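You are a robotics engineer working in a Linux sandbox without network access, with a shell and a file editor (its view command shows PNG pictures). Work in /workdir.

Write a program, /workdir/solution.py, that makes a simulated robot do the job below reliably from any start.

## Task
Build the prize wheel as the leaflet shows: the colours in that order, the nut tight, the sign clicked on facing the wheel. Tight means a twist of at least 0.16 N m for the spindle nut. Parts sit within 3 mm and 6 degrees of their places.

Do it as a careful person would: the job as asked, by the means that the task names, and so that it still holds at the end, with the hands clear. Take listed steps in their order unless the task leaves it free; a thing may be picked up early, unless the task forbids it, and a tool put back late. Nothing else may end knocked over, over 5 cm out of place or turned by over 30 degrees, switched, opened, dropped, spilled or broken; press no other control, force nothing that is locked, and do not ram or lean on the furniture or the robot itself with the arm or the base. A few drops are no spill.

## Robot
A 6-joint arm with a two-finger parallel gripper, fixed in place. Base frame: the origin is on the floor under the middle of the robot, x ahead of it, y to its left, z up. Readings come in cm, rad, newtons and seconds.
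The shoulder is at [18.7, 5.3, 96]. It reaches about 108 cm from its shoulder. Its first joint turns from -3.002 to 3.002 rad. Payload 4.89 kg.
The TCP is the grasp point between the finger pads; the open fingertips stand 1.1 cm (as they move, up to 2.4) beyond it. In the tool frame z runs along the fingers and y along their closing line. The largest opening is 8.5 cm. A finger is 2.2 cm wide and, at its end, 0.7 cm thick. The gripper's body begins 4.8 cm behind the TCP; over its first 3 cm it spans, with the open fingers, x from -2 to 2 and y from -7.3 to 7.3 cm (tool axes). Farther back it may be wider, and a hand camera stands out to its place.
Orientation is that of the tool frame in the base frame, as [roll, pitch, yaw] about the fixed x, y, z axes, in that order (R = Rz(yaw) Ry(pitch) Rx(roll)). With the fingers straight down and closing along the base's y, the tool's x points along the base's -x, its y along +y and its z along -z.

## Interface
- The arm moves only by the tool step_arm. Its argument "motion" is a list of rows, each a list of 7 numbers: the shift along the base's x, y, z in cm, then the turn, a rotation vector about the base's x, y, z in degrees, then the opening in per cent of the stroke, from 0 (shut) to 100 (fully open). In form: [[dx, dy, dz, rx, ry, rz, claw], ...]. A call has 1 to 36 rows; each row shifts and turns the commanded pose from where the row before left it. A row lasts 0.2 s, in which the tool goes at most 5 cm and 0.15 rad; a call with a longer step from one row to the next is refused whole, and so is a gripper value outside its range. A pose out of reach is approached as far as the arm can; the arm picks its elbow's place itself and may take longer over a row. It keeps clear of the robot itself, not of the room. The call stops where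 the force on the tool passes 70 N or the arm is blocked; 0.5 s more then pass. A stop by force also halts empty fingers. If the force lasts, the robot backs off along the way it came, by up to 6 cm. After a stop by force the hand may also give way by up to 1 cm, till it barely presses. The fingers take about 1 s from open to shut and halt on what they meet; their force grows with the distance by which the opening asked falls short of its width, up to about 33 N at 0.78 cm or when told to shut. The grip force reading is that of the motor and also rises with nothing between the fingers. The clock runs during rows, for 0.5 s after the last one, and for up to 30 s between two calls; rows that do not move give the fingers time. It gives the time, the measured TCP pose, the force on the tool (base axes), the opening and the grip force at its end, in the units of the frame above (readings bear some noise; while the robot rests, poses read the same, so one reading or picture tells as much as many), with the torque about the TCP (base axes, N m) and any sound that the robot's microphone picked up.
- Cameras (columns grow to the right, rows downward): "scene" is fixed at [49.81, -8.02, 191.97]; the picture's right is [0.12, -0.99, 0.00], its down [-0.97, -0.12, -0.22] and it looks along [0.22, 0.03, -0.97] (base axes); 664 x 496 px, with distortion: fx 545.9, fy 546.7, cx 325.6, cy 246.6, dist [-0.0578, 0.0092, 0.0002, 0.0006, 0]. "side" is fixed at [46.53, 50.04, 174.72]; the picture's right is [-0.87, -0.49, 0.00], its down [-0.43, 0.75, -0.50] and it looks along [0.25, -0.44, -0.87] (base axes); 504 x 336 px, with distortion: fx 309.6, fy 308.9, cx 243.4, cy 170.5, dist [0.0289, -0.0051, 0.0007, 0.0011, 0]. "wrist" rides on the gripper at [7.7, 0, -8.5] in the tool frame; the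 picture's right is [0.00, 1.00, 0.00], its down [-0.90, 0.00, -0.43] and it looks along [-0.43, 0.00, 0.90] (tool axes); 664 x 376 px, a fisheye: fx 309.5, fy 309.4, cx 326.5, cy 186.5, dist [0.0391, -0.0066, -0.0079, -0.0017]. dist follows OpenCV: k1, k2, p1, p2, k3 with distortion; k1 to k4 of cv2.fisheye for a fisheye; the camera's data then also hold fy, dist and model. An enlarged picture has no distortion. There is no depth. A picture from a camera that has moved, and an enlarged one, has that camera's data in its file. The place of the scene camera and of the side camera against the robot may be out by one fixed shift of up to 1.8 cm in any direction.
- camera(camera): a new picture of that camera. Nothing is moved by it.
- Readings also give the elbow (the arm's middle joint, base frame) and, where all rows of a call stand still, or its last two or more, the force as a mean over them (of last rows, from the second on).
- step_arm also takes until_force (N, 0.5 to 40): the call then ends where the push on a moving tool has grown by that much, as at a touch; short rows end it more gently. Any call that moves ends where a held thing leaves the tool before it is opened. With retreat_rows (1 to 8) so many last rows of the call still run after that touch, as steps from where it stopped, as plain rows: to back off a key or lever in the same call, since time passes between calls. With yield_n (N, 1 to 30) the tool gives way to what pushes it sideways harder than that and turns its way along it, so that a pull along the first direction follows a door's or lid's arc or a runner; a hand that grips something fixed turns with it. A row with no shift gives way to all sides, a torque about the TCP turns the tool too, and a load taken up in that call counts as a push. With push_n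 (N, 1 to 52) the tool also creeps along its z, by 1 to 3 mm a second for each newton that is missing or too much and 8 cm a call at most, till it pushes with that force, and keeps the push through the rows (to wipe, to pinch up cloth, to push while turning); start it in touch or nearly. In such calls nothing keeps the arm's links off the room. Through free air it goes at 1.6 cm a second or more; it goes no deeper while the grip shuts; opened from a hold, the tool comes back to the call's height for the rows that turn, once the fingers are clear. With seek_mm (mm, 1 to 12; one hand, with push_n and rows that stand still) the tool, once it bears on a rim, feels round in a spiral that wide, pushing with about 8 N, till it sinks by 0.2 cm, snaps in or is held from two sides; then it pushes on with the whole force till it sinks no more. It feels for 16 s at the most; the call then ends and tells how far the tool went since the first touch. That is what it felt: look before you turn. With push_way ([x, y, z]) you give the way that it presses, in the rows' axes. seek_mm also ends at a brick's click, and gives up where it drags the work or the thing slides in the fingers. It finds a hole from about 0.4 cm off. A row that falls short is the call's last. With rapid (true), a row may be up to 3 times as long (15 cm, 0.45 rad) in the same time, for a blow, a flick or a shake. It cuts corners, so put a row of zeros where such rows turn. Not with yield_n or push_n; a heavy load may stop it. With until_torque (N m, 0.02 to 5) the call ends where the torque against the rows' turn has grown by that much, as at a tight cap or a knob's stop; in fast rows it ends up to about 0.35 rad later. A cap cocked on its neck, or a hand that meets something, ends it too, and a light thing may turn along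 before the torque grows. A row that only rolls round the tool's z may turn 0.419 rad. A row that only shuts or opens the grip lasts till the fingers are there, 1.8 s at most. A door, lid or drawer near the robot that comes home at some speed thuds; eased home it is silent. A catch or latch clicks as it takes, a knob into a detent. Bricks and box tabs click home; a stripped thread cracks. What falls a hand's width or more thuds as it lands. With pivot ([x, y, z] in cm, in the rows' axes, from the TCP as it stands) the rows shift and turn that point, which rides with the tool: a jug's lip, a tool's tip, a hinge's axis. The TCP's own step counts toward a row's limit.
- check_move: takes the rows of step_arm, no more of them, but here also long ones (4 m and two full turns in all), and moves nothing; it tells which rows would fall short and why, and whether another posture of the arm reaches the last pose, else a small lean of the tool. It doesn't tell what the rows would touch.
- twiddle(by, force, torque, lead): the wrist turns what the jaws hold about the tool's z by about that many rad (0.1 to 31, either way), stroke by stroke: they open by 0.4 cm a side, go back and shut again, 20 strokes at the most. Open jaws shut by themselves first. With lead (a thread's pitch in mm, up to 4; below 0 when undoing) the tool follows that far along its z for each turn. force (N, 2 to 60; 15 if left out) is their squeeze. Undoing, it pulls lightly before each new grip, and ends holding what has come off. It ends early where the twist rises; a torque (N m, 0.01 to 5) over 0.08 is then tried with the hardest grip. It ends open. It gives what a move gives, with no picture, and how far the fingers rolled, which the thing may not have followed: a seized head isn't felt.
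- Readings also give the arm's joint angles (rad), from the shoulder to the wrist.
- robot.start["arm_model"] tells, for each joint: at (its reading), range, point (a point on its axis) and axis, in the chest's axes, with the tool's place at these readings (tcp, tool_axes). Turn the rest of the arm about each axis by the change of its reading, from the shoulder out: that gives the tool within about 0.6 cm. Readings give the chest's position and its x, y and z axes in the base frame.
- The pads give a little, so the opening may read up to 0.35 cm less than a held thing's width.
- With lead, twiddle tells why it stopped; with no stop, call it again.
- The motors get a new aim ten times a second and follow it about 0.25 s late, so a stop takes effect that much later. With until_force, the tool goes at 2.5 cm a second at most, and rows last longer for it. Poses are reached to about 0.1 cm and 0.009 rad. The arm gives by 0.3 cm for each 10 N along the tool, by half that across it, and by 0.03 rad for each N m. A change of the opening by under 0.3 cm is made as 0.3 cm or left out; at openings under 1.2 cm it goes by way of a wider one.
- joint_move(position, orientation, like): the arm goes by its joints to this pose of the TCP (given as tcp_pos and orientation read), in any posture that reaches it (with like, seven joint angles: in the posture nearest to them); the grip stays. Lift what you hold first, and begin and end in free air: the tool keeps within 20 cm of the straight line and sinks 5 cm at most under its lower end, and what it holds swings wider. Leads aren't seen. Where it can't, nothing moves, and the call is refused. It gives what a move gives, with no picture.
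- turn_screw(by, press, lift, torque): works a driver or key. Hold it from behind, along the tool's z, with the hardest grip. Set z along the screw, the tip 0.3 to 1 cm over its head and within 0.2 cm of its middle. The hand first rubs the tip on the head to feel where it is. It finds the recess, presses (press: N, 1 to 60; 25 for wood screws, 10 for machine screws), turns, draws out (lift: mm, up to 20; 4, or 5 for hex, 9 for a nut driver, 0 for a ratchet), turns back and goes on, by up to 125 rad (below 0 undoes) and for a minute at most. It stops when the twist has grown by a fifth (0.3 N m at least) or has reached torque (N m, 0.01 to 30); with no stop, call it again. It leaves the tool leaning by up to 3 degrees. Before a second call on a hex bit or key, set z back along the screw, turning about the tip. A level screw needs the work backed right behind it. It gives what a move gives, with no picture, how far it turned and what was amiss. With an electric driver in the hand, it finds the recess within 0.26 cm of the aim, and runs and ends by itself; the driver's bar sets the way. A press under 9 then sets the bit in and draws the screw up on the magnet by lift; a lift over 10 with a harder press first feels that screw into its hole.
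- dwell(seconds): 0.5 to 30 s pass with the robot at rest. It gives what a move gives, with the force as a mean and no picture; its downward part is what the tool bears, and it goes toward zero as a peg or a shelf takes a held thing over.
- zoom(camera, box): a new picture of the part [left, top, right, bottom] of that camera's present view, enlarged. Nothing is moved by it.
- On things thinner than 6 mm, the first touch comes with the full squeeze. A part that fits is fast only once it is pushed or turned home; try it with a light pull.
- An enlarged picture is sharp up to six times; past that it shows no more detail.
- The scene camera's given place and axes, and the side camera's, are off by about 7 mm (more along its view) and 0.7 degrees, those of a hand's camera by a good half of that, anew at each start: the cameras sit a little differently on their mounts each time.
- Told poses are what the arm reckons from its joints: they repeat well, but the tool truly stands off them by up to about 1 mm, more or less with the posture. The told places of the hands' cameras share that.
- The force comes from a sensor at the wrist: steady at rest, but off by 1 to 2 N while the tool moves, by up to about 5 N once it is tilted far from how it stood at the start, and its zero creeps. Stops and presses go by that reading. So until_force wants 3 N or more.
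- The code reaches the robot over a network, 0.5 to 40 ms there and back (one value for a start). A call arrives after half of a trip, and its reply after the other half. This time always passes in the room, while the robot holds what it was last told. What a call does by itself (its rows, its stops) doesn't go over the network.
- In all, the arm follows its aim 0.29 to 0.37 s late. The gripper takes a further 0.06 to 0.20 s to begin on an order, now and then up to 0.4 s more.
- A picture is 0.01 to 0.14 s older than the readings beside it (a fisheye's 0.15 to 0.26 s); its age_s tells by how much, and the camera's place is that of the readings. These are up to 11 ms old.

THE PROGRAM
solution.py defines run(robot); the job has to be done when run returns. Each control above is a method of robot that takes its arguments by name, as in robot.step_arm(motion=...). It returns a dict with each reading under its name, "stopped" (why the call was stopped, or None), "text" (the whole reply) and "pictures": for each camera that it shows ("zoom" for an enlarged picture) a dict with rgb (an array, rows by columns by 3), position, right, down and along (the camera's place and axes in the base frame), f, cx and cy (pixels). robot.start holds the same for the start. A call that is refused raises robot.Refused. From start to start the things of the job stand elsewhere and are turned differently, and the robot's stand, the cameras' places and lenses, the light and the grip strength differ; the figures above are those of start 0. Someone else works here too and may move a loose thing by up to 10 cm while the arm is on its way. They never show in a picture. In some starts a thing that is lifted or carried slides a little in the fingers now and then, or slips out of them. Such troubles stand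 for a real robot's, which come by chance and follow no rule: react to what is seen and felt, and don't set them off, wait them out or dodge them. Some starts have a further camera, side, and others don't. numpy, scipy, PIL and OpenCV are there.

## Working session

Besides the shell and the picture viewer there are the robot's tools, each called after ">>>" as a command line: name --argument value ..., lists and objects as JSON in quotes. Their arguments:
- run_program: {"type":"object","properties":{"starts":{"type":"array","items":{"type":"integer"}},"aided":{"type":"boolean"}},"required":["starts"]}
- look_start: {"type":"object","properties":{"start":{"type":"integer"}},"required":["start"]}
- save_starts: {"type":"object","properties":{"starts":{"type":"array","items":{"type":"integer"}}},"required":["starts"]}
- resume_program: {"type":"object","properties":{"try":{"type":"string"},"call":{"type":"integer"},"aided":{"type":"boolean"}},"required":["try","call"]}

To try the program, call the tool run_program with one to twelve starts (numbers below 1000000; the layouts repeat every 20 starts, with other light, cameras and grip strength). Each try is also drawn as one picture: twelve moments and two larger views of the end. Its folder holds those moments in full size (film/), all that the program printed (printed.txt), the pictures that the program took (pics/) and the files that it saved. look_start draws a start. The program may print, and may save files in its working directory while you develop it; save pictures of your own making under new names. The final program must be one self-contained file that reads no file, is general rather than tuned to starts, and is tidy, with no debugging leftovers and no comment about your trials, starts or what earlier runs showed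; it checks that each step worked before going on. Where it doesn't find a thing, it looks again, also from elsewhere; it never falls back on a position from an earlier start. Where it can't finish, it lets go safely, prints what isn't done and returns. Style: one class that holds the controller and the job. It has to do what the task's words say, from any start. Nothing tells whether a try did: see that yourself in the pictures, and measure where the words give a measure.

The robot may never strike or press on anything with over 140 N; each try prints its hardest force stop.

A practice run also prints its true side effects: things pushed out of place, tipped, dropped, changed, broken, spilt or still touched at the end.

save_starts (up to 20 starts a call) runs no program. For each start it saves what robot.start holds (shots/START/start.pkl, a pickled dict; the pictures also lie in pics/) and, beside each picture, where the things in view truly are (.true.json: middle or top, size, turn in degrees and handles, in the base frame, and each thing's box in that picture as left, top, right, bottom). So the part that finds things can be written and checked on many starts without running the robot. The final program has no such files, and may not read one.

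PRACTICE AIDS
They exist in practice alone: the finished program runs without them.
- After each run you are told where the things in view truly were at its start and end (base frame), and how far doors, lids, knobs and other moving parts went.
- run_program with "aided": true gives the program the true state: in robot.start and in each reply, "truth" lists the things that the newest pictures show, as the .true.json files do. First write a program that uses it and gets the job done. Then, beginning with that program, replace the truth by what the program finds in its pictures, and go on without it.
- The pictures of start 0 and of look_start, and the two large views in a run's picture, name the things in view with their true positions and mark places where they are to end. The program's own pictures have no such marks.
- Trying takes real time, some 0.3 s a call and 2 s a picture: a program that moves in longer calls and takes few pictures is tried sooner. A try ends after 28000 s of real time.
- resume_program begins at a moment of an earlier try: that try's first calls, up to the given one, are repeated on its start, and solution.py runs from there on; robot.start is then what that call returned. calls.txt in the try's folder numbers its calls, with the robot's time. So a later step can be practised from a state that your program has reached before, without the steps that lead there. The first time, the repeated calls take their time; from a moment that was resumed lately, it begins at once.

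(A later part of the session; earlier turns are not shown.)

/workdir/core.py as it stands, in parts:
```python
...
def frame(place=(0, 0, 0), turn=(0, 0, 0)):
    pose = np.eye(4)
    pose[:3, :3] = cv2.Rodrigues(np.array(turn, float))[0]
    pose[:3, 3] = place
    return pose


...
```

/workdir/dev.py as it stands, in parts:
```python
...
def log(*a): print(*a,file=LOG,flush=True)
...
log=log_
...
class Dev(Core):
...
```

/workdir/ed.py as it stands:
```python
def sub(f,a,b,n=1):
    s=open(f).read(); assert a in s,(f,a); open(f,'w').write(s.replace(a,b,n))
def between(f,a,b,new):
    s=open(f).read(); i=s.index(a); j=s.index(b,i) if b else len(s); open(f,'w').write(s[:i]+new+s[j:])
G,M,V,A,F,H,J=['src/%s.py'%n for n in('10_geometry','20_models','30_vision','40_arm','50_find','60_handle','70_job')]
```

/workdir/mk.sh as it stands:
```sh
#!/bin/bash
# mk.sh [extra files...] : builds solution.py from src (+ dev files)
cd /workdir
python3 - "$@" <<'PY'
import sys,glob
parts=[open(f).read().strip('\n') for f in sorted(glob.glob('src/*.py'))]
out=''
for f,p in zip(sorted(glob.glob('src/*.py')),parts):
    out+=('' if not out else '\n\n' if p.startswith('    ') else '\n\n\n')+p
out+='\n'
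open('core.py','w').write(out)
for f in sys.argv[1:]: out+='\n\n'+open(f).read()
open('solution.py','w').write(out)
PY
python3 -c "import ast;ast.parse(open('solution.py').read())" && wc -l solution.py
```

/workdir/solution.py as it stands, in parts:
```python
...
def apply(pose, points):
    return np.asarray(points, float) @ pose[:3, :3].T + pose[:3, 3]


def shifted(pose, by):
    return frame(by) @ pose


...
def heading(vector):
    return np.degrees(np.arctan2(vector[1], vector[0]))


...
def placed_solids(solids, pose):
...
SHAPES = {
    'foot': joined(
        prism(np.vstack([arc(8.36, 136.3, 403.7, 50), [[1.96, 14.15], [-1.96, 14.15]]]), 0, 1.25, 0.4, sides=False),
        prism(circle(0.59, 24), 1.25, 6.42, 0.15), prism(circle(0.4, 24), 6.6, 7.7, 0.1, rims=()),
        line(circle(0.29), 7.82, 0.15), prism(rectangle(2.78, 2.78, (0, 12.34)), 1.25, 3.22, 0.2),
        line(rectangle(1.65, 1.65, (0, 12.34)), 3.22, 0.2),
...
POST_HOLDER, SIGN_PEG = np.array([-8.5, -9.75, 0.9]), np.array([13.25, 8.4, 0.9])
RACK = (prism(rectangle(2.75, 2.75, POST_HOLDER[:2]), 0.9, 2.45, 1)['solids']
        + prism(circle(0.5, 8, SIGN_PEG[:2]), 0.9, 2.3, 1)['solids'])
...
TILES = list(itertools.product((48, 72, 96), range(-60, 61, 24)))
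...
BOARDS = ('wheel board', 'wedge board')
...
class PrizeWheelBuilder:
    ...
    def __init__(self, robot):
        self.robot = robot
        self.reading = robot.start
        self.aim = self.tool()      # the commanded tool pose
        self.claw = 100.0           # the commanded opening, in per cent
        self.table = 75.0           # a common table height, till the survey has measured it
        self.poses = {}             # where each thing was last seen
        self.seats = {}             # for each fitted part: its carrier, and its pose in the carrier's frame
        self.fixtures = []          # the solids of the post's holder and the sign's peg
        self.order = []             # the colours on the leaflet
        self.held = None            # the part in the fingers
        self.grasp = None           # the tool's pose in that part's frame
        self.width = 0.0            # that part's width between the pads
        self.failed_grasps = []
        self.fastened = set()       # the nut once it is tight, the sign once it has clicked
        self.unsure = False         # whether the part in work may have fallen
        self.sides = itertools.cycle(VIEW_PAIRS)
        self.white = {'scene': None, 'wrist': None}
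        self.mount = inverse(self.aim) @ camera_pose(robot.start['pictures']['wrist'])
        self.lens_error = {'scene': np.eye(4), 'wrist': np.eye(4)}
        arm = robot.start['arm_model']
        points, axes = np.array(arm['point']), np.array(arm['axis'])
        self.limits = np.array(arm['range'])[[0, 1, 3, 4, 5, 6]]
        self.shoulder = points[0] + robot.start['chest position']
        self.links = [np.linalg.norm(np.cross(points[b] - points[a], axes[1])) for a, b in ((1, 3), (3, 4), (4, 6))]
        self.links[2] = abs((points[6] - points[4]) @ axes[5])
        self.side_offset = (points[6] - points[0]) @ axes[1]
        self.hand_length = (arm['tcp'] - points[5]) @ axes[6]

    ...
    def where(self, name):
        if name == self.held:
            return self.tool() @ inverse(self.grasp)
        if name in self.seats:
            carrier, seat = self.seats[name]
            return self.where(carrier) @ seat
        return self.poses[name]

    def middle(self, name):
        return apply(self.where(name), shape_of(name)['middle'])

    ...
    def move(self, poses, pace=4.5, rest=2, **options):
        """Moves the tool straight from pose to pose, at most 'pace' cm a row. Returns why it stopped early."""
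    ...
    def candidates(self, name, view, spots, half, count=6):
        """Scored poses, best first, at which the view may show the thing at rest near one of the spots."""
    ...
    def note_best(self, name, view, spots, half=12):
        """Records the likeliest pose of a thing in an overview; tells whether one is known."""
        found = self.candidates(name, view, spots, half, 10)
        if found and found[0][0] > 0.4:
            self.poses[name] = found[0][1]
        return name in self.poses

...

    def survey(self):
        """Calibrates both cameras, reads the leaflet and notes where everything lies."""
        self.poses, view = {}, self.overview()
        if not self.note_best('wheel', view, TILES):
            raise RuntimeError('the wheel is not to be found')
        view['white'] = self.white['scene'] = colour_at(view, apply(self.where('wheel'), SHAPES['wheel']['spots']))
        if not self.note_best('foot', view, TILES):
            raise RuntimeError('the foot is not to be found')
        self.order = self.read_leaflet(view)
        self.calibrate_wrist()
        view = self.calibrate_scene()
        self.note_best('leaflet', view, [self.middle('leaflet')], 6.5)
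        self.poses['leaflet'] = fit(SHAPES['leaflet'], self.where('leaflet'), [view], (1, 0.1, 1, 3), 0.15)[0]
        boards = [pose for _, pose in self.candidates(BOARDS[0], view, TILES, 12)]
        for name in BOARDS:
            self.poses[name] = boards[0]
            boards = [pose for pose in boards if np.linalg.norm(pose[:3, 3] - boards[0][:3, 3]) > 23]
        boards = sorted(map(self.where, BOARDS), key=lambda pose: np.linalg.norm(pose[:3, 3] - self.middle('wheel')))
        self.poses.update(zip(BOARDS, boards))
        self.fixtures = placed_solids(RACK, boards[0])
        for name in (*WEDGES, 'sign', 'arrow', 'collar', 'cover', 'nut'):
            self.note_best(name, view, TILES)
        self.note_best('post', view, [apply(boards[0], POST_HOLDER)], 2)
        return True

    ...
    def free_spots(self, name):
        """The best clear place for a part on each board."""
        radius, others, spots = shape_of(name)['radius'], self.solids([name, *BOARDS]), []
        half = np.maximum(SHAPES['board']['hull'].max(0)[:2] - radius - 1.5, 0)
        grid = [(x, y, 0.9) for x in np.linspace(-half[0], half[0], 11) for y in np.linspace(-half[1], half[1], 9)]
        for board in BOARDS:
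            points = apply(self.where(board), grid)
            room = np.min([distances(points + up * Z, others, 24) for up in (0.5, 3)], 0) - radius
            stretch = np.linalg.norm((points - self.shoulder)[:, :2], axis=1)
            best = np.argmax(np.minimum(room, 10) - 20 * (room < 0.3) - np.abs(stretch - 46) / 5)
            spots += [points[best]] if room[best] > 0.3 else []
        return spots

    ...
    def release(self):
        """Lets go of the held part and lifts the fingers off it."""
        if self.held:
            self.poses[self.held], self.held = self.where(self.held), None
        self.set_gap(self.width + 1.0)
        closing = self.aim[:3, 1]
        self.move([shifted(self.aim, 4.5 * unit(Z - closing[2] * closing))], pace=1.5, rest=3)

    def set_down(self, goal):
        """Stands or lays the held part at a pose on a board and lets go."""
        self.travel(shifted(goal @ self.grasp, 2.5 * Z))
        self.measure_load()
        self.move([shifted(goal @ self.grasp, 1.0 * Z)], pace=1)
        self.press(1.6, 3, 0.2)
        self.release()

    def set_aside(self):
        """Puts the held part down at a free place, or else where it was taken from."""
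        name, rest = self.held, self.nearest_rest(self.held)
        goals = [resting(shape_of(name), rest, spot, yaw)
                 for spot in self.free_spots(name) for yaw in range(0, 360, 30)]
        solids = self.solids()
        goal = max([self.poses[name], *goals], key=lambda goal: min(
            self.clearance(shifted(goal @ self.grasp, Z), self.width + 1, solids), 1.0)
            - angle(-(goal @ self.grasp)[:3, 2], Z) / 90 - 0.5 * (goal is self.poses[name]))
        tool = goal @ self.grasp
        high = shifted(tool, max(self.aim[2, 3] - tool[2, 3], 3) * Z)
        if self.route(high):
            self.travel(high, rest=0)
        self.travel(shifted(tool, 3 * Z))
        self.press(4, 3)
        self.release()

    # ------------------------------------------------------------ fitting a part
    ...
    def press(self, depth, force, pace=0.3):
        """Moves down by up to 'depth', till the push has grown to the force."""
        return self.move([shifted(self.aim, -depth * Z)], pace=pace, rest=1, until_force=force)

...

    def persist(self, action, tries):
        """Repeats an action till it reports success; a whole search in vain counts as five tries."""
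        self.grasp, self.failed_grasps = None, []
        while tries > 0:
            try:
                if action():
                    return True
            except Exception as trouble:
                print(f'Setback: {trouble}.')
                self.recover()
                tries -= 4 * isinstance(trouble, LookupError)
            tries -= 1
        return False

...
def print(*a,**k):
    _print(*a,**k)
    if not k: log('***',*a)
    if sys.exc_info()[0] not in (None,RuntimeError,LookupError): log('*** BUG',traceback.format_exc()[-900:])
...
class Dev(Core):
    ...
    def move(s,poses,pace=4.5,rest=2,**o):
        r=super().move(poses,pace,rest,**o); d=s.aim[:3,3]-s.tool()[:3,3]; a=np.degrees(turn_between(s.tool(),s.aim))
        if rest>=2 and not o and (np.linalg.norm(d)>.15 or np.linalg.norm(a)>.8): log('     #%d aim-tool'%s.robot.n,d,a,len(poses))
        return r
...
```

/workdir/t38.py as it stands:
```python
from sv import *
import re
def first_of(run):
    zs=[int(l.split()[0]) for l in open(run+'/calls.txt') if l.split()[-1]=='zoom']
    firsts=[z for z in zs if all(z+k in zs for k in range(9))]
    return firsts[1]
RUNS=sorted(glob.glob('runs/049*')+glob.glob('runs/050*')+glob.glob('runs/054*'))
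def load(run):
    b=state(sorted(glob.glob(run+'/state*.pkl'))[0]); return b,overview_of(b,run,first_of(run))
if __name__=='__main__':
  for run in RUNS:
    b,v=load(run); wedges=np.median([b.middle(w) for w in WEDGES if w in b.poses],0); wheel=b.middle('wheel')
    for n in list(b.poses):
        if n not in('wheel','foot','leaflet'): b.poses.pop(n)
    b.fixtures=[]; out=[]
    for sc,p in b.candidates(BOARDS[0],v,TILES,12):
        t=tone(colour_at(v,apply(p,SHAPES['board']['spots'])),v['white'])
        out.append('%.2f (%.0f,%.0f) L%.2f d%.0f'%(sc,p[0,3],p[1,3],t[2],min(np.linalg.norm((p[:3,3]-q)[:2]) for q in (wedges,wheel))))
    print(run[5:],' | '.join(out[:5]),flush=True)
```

```bash
cd /workdir && python3 - <<'E'
from ed import *
between(F,"        boards = [pose for _, pose in self.candidates(BOARDS[0], view, TILES, 12)]\n","        for name in (*WEDGES, 'sign'","        self.find_boards(view)\n")
sub(F,"[apply(boards[0], POST_HOLDER)]","[apply(self.where('wheel board'), POST_HOLDER)]")
sub(F,"    def survey(self):\n",'''    def find_boards(self, view):
        """Finds each board under what lies on it, since wooden flooring beside the table can look much the same."""
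        wedges = [apply(pose, SHAPES['wedge']['middle'])
                  for name in WEDGES for _, pose in self.candidates(name, view, TILES, 12)[:1]]
        for name, spot in zip(BOARDS, (self.middle('wheel'), np.median(wedges, 0))):
            if not self.note_best(name, view, [spot], 14):
                raise RuntimeError(f'the {name} is not to be found')
        self.shelves = list(BOARDS)
        self.fixtures = placed_solids(RACK, self.where('wheel board'))

    def survey(self):
''')
sub(A,"        self.order = []  ","        self.shelves = []           # the boards on which a part may be put down\n        self.order = []  ")
sub(H,"        for board in BOARDS:\n","        for board in self.shelves:\n")
sub(H,"    def set_down(self, goal):\n",'''    def touch_down(self, depth, force, pace):
        """Lowers the held part and lets go, but only once something bears it."""
        if not self.press(depth, force, pace):
            here = self.middle(self.held)
            self.shelves = [board for board in self.shelves if np.linalg.norm(self.middle(board) - here) > 20]
            self.move([shifted(self.aim, (depth + 2) * Z)], pace=1)
            raise RuntimeError(f'there is nothing under the {self.held}')
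        self.release()

    def set_down(self, goal):
''')
sub(H,"        self.press(1.6, 3, 0.2)\n        self.release()\n","        self.touch_down(2.0, 3, 0.2)\n")
sub(H,"        self.press(4, 3)\n        self.release()\n","        self.touch_down(5, 3, 0.3)\n")
between(J,"        try:\n            if self.held:\n                self.set_aside()","    def persist(",'''        for attempt in range(3):
            try:
                if not self.held:
                    self.move([shifted(self.aim, 3 * Z)], pace=1)
                elif attempt < 2:
                    self.set_aside()
                else:
                    self.touch_down(self.aim[2, 3] - self.table, 4, 0.5)
                return
            except Exception as trouble:
                print(f'Setback: {trouble}.')

''')
E
./mk.sh && diff v/solution_051.py solution.py; cat > t39.py <<'E'
from t38 import *
for run in RUNS:
    b,v=load(run); old=[b.where(n) for n in BOARDS]
    for n in list(b.poses):
        if n not in('wheel','foot','leaflet'): b.poses.pop(n)
    b.fixtures=[]; t0=time.process_time(); b.find_boards(v)
    print(run[5:],[(b.where(n)[:2,3],b.where(n)[:2,3]-o[:2,3],round(float(heading(b.where(n)[:3,0])-heading(o[:3,0])),1)) for n,o in zip(BOARDS,old)],'%.0fs'%(time.process_time()-t0),flush=True)
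E
time python3 t39.py | sed 's/array//g'
```

```text
1668 solution.py
717a718
>         self.shelves = []           # the boards on which a part may be put down
1210a1212,1221
>     def find_boards(self, view):
>         """Finds each board under what lies on it, since wooden flooring beside the table can look much the same."""
>         wedges = [apply(pose, SHAPES['wedge']['middle'])
>                   for name in WEDGES for _, pose in self.candidates(name, view, TILES, 12)[:1]]
>         for name, spot in zip(BOARDS, (self.middle('wheel'), np.median(wedges, 0))):
>             if not self.note_best(name, view, [spot], 14):
>                 raise RuntimeError(f'the {name} is not to be found')
>         self.shelves = list(BOARDS)
>         self.fixtures = placed_solids(RACK, self.where('wheel board'))
> 
1224,1230c1235
<         boards = [pose for _, pose in self.candidates(BOARDS[0], view, TILES, 12)]
<         for name in BOARDS:
<             self.poses[name] = boards[0]
<             boards = [pose for pose in boards if np.linalg.norm(pose[:3, 3] - boards[0][:3, 3]) > 23]
<         boards = sorted(map(self.where, BOARDS), key=lambda pose: np.linalg.norm(pose[:3, 3] - self.middle('wheel')))
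<         self.poses.update(zip(BOARDS, boards))
<         self.fixtures = placed_solids(RACK, boards[0])
---
>         self.find_boards(view)
1233c1238
<         self.note_best('post', view, [apply(boards[0], POST_HOLDER)], 2)
---
>         self.note_best('post', view, [apply(self.where('wheel board'), POST_HOLDER)], 2)
1273c1278
<         for board in BOARDS:
---
>         for board in self.shelves:
1374a1380,1388
>     def touch_down(self, depth, force, pace):
>         """Lowers the held part and lets go, but only once something bears it."""
>         if not self.press(depth, force, pace):
>             here = self.middle(self.held)
>             self.shelves = [board for board in self.shelves if np.linalg.norm(self.middle(board) - here) > 20]
>             self.move([shifted(self.aim, (depth + 2) * Z)], pace=1)
>             raise RuntimeError(f'there is nothing under the {self.held}')
>         self.release()
> 
1380,1381c1394
<         self.press(1.6, 3, 0.2)
<         self.release()
---
>         self.touch_down(2.0, 3, 0.2)
1397,1398c1410
<         self.press(4, 3)
<         self.release()
---
>         self.touch_down(5, 3, 0.3)
1613,1622c1625,1635
<         try:
<             if self.held:
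<                 self.set_aside()
<             else:
<                 self.move([shifted(self.aim, 3 * Z)], pace=1)
<         except Exception as trouble:
<             print(f'Setback: {trouble}.')
<             if self.held:
<                 self.press(self.aim[2, 3] - self.table, 4, 0.5)
<                 self.release()
---
>         for attempt in range(3):
>             try:
>                 if not self.held:
>                     self.move([shifted(self.aim, 3 * Z)], pace=1)
>                 elif attempt < 2:
>                     self.set_aside()
>                 else:
>                     self.touch_down(self.aim[2, 3] - self.table, 4, 0.5)
>                 return
>             except Exception as trouble:
>                 print(f'Setback: {trouble}.')
049_start200 [(([75.46, 26.18]), ([0., 0.]), 0.0), (([ 75.43, -35.91]), ([-0.,  0.]), 0.0)] 24s
049_start205 [(([65.47, 31.18]), ([-0., -0.]), 0.0), (([ 65.5 , -31.05]), ([-0.,  0.]), -0.0)] 28s
049_start207 [(([70.49, 16.15]), ([-0.,  0.]), 0.0), (([ 72.8 , -44.75]), ([-0., -0.]), -0.0)] 25s
049_start208 [(([65.5 , 16.18]), ([-0., -0.]), 0.0), (([ 63.28, -45.69]), ([0., 0.]), 0.0)] 22s
049_start209 [(([65.77, 35.31]), ([0., 0.]), 0.0), (([ 64.65, -26.12]), ([0., 0.]), 0.0)] 21s
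049_start210 [(([60.47, 26.12]), ([-0., -0.]), -0.0), (([ 60.44, -36.26]), ([0., 0.]), -0.0)] 22s
049_start212 [(([54.7 , 19.53]), ([0., 0.]), -0.0), (([ 54.19, -40.17]), ([0.1 , 0.01]), -0.5)] 20s
049_start213 [(([70.48, 36.19]), ([-0.,  0.]), 0.0), (([ 70.51, -26.11]), ([-0., -0.]), -0.0)] 19s
049_start214 [(([70.33, 36.14]), ([-0., -0.]), -0.0), (([ 71.24, -25.96]), ([ 0., -0.]), 0.0)] 18s
049_start216 [(([75.47, 31.18]), ([-0.,  0.]), -0.0), (([ 75.49, -31.01]), ([-0.,  0.]), 0.0)] 19s
049_start217 [(([60.41, 16.2 ]), ([ 0., -0.]), 0.0), (([ 61.94, -46.02]), ([0., 0.]), 0.0)] 21s
049_start219 [(([69.06, 24.67]), ([ 0., -0.]), -0.0), (([ 70.56, -35.83]), ([ 0., -0.]), 0.0)] 21s
050_start208 [(([65.5 , 16.18]), ([ 0., -0.]), -0.0), (([ 63.27, -45.68]), ([ 0., -0.]), 0.0)] 21s
050_start24 [(([55.54, 31.06]), ([-0.,  0.]), -0.0), (([ 54.75, -30.89]), ([-0., -0.]), 0.0)] 19s
050_start25 [(([65.55, 31.21]), ([0., 0.]), 0.0), (([ 65.36, -31.08]), ([ 0., -0.]), 0.0)] 20s
050_start31 [(([69.79, 26.28]), ([-0.,  0.]), 0.0), (([ 70.55, -36.05]), ([ 0., -0.]), -0.0)] 21s
050_start33 [(([70.5 , 36.29]), ([-0., -0.]), 0.0), (([ 70.45, -25.65]), ([0., 0.]), -0.0)] 21s
050_start40 [(([75.43, 26.06]), ([-0.,  0.]), 0.0), (([ 75.46, -36.11]), ([-0., -0.]), 0.0)] 20s
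054_start1431 [(([69.77, 26.22]), ([ 0., -0.]), -0.0), (([ 70.57, -35.94]), ([   4.68, -102.11]), -0.2)] 20s
real	6m44.924s
user	6m43.936s
sys	0m0.420s
```

```bash
cd /workdir && cat > e30.py <<'E'
_step=Dev.step
def step(s,name):
    if name=='sign' and not getattr(s,'planted',0):
        s.planted=1; s.poses['wedge board']=frame((65.89,66.17,s.table)); log('*** planted a false board')
    return _step(s,name)
Dev.step=step
E
./mk.sh dev.py e30.py
```

```text
1803 solution.py
```

>>> run_program --starts '[1431]' --aided true

```text
start 1431: the program ran to its end; ended at 1022 s after 420 calls; force stops 0; side effects: none; picture: runs/055_start1431/film.png
truly, at the start (base frame, cm): prize wheel foot middle [75.9, -2.9, 78.9], turned -160.0 degrees; bearing collar middle [70.0, 47.6, 75.8], turned -143.0 degrees; spinning wheel middle [72.6, 24.8, 77.4], turned -90.0 degrees; red prize wedge middle [70.2, -36.2, 77.3], turned -90.0 degrees; white prize wedge middle [83.8, -24.2, 77.3], turned -145.0 degrees; blue prize wedge middle [60.2, -36.2, 77.3], turned -90.0 degrees; yellow prize wedge middle [81.4, -47.2, 77.3], turned 71.0 degrees; green prize wedge middle [67.8, -55.5, 76.4], turned 83.0 degrees; pink prize wedge middle [79.3, -34.4, 77.3], turned -2.0 degrees; black prize wedge middle [70.7, -24.2, 77.3], turned -94.0 degrees; orange prize wedge middle [56.2, -24.7, 77.3], turned -75.0 degrees; hub cover middle [54.2, 16.2, 76.7], turned 61.0 degrees; pointer post middle [61.3, 16.5, 80.2], turned -90.0 degrees; pointer arrow middle [56.9, -56.5, 75.6], turned 145.0 degrees; spindle nut middle [60.3, 3.1, 75.7], turned -74.0 degrees; prize wheel sign middle [93.0, 32.5, 76.0], turned -156.0 degrees
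truly, at the end (base frame, cm): prize wheel foot middle [75.9, -2.9, 78.9], turned -160.0 degrees; bearing collar middle [74.9, -0.2, 77.0], turned -167.0 degrees; spinning wheel middle [74.9, -0.2, 79.3], turned -161.0 degrees; red prize wedge middle [76.8, -5.6, 79.8], turned -161.0 degrees; white prize wedge middle [72.4, -5.3, 79.8], turned 154.0 degrees; blue prize wedge middle [69.6, -2.1, 79.8], turned 109.0 degrees; yellow prize wedge middle [69.8, 2.3, 79.8], turned 64.0 degrees; green prize wedge middle [73.0, 5.2, 79.8], turned 19.0 degrees; pink prize wedge middle [77.4, 4.9, 79.8], turned -26.0 degrees; black prize wedge middle [80.3, 1.7, 79.8], turned -71.0 degrees; orange prize wedge middle [80.1, -2.7, 79.8], turned -116.0 degrees; hub cover middle [74.9, -0.2, 80.4], turned 49.0 degrees; pointer post middle [79.2, -11.8, 80.5], turned -70.0 degrees; pointer arrow middle [78.5, -10.0, 82.8], turned -160.0 degrees; spindle nut middle [74.9, -0.2, 82.4], turned -100.0 degrees; prize wheel sign middle [79.2, -11.8, 86.4], turned -159.0 degrees
Setback: there is nothing under the sign.
The prize wheel is built.
```

```bash
cd /workdir && ./mk.sh && wc -l solution.py && awk 'length>120' solution.py | wc -l && python3 -m py_compile solution.py && grep -n -i -E "truth|debug|start [0-9]|trial|open\(|imwrite|pickle" solution.py | head -20
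```

```text
1668 solution.py
1668 solution.py
0
```

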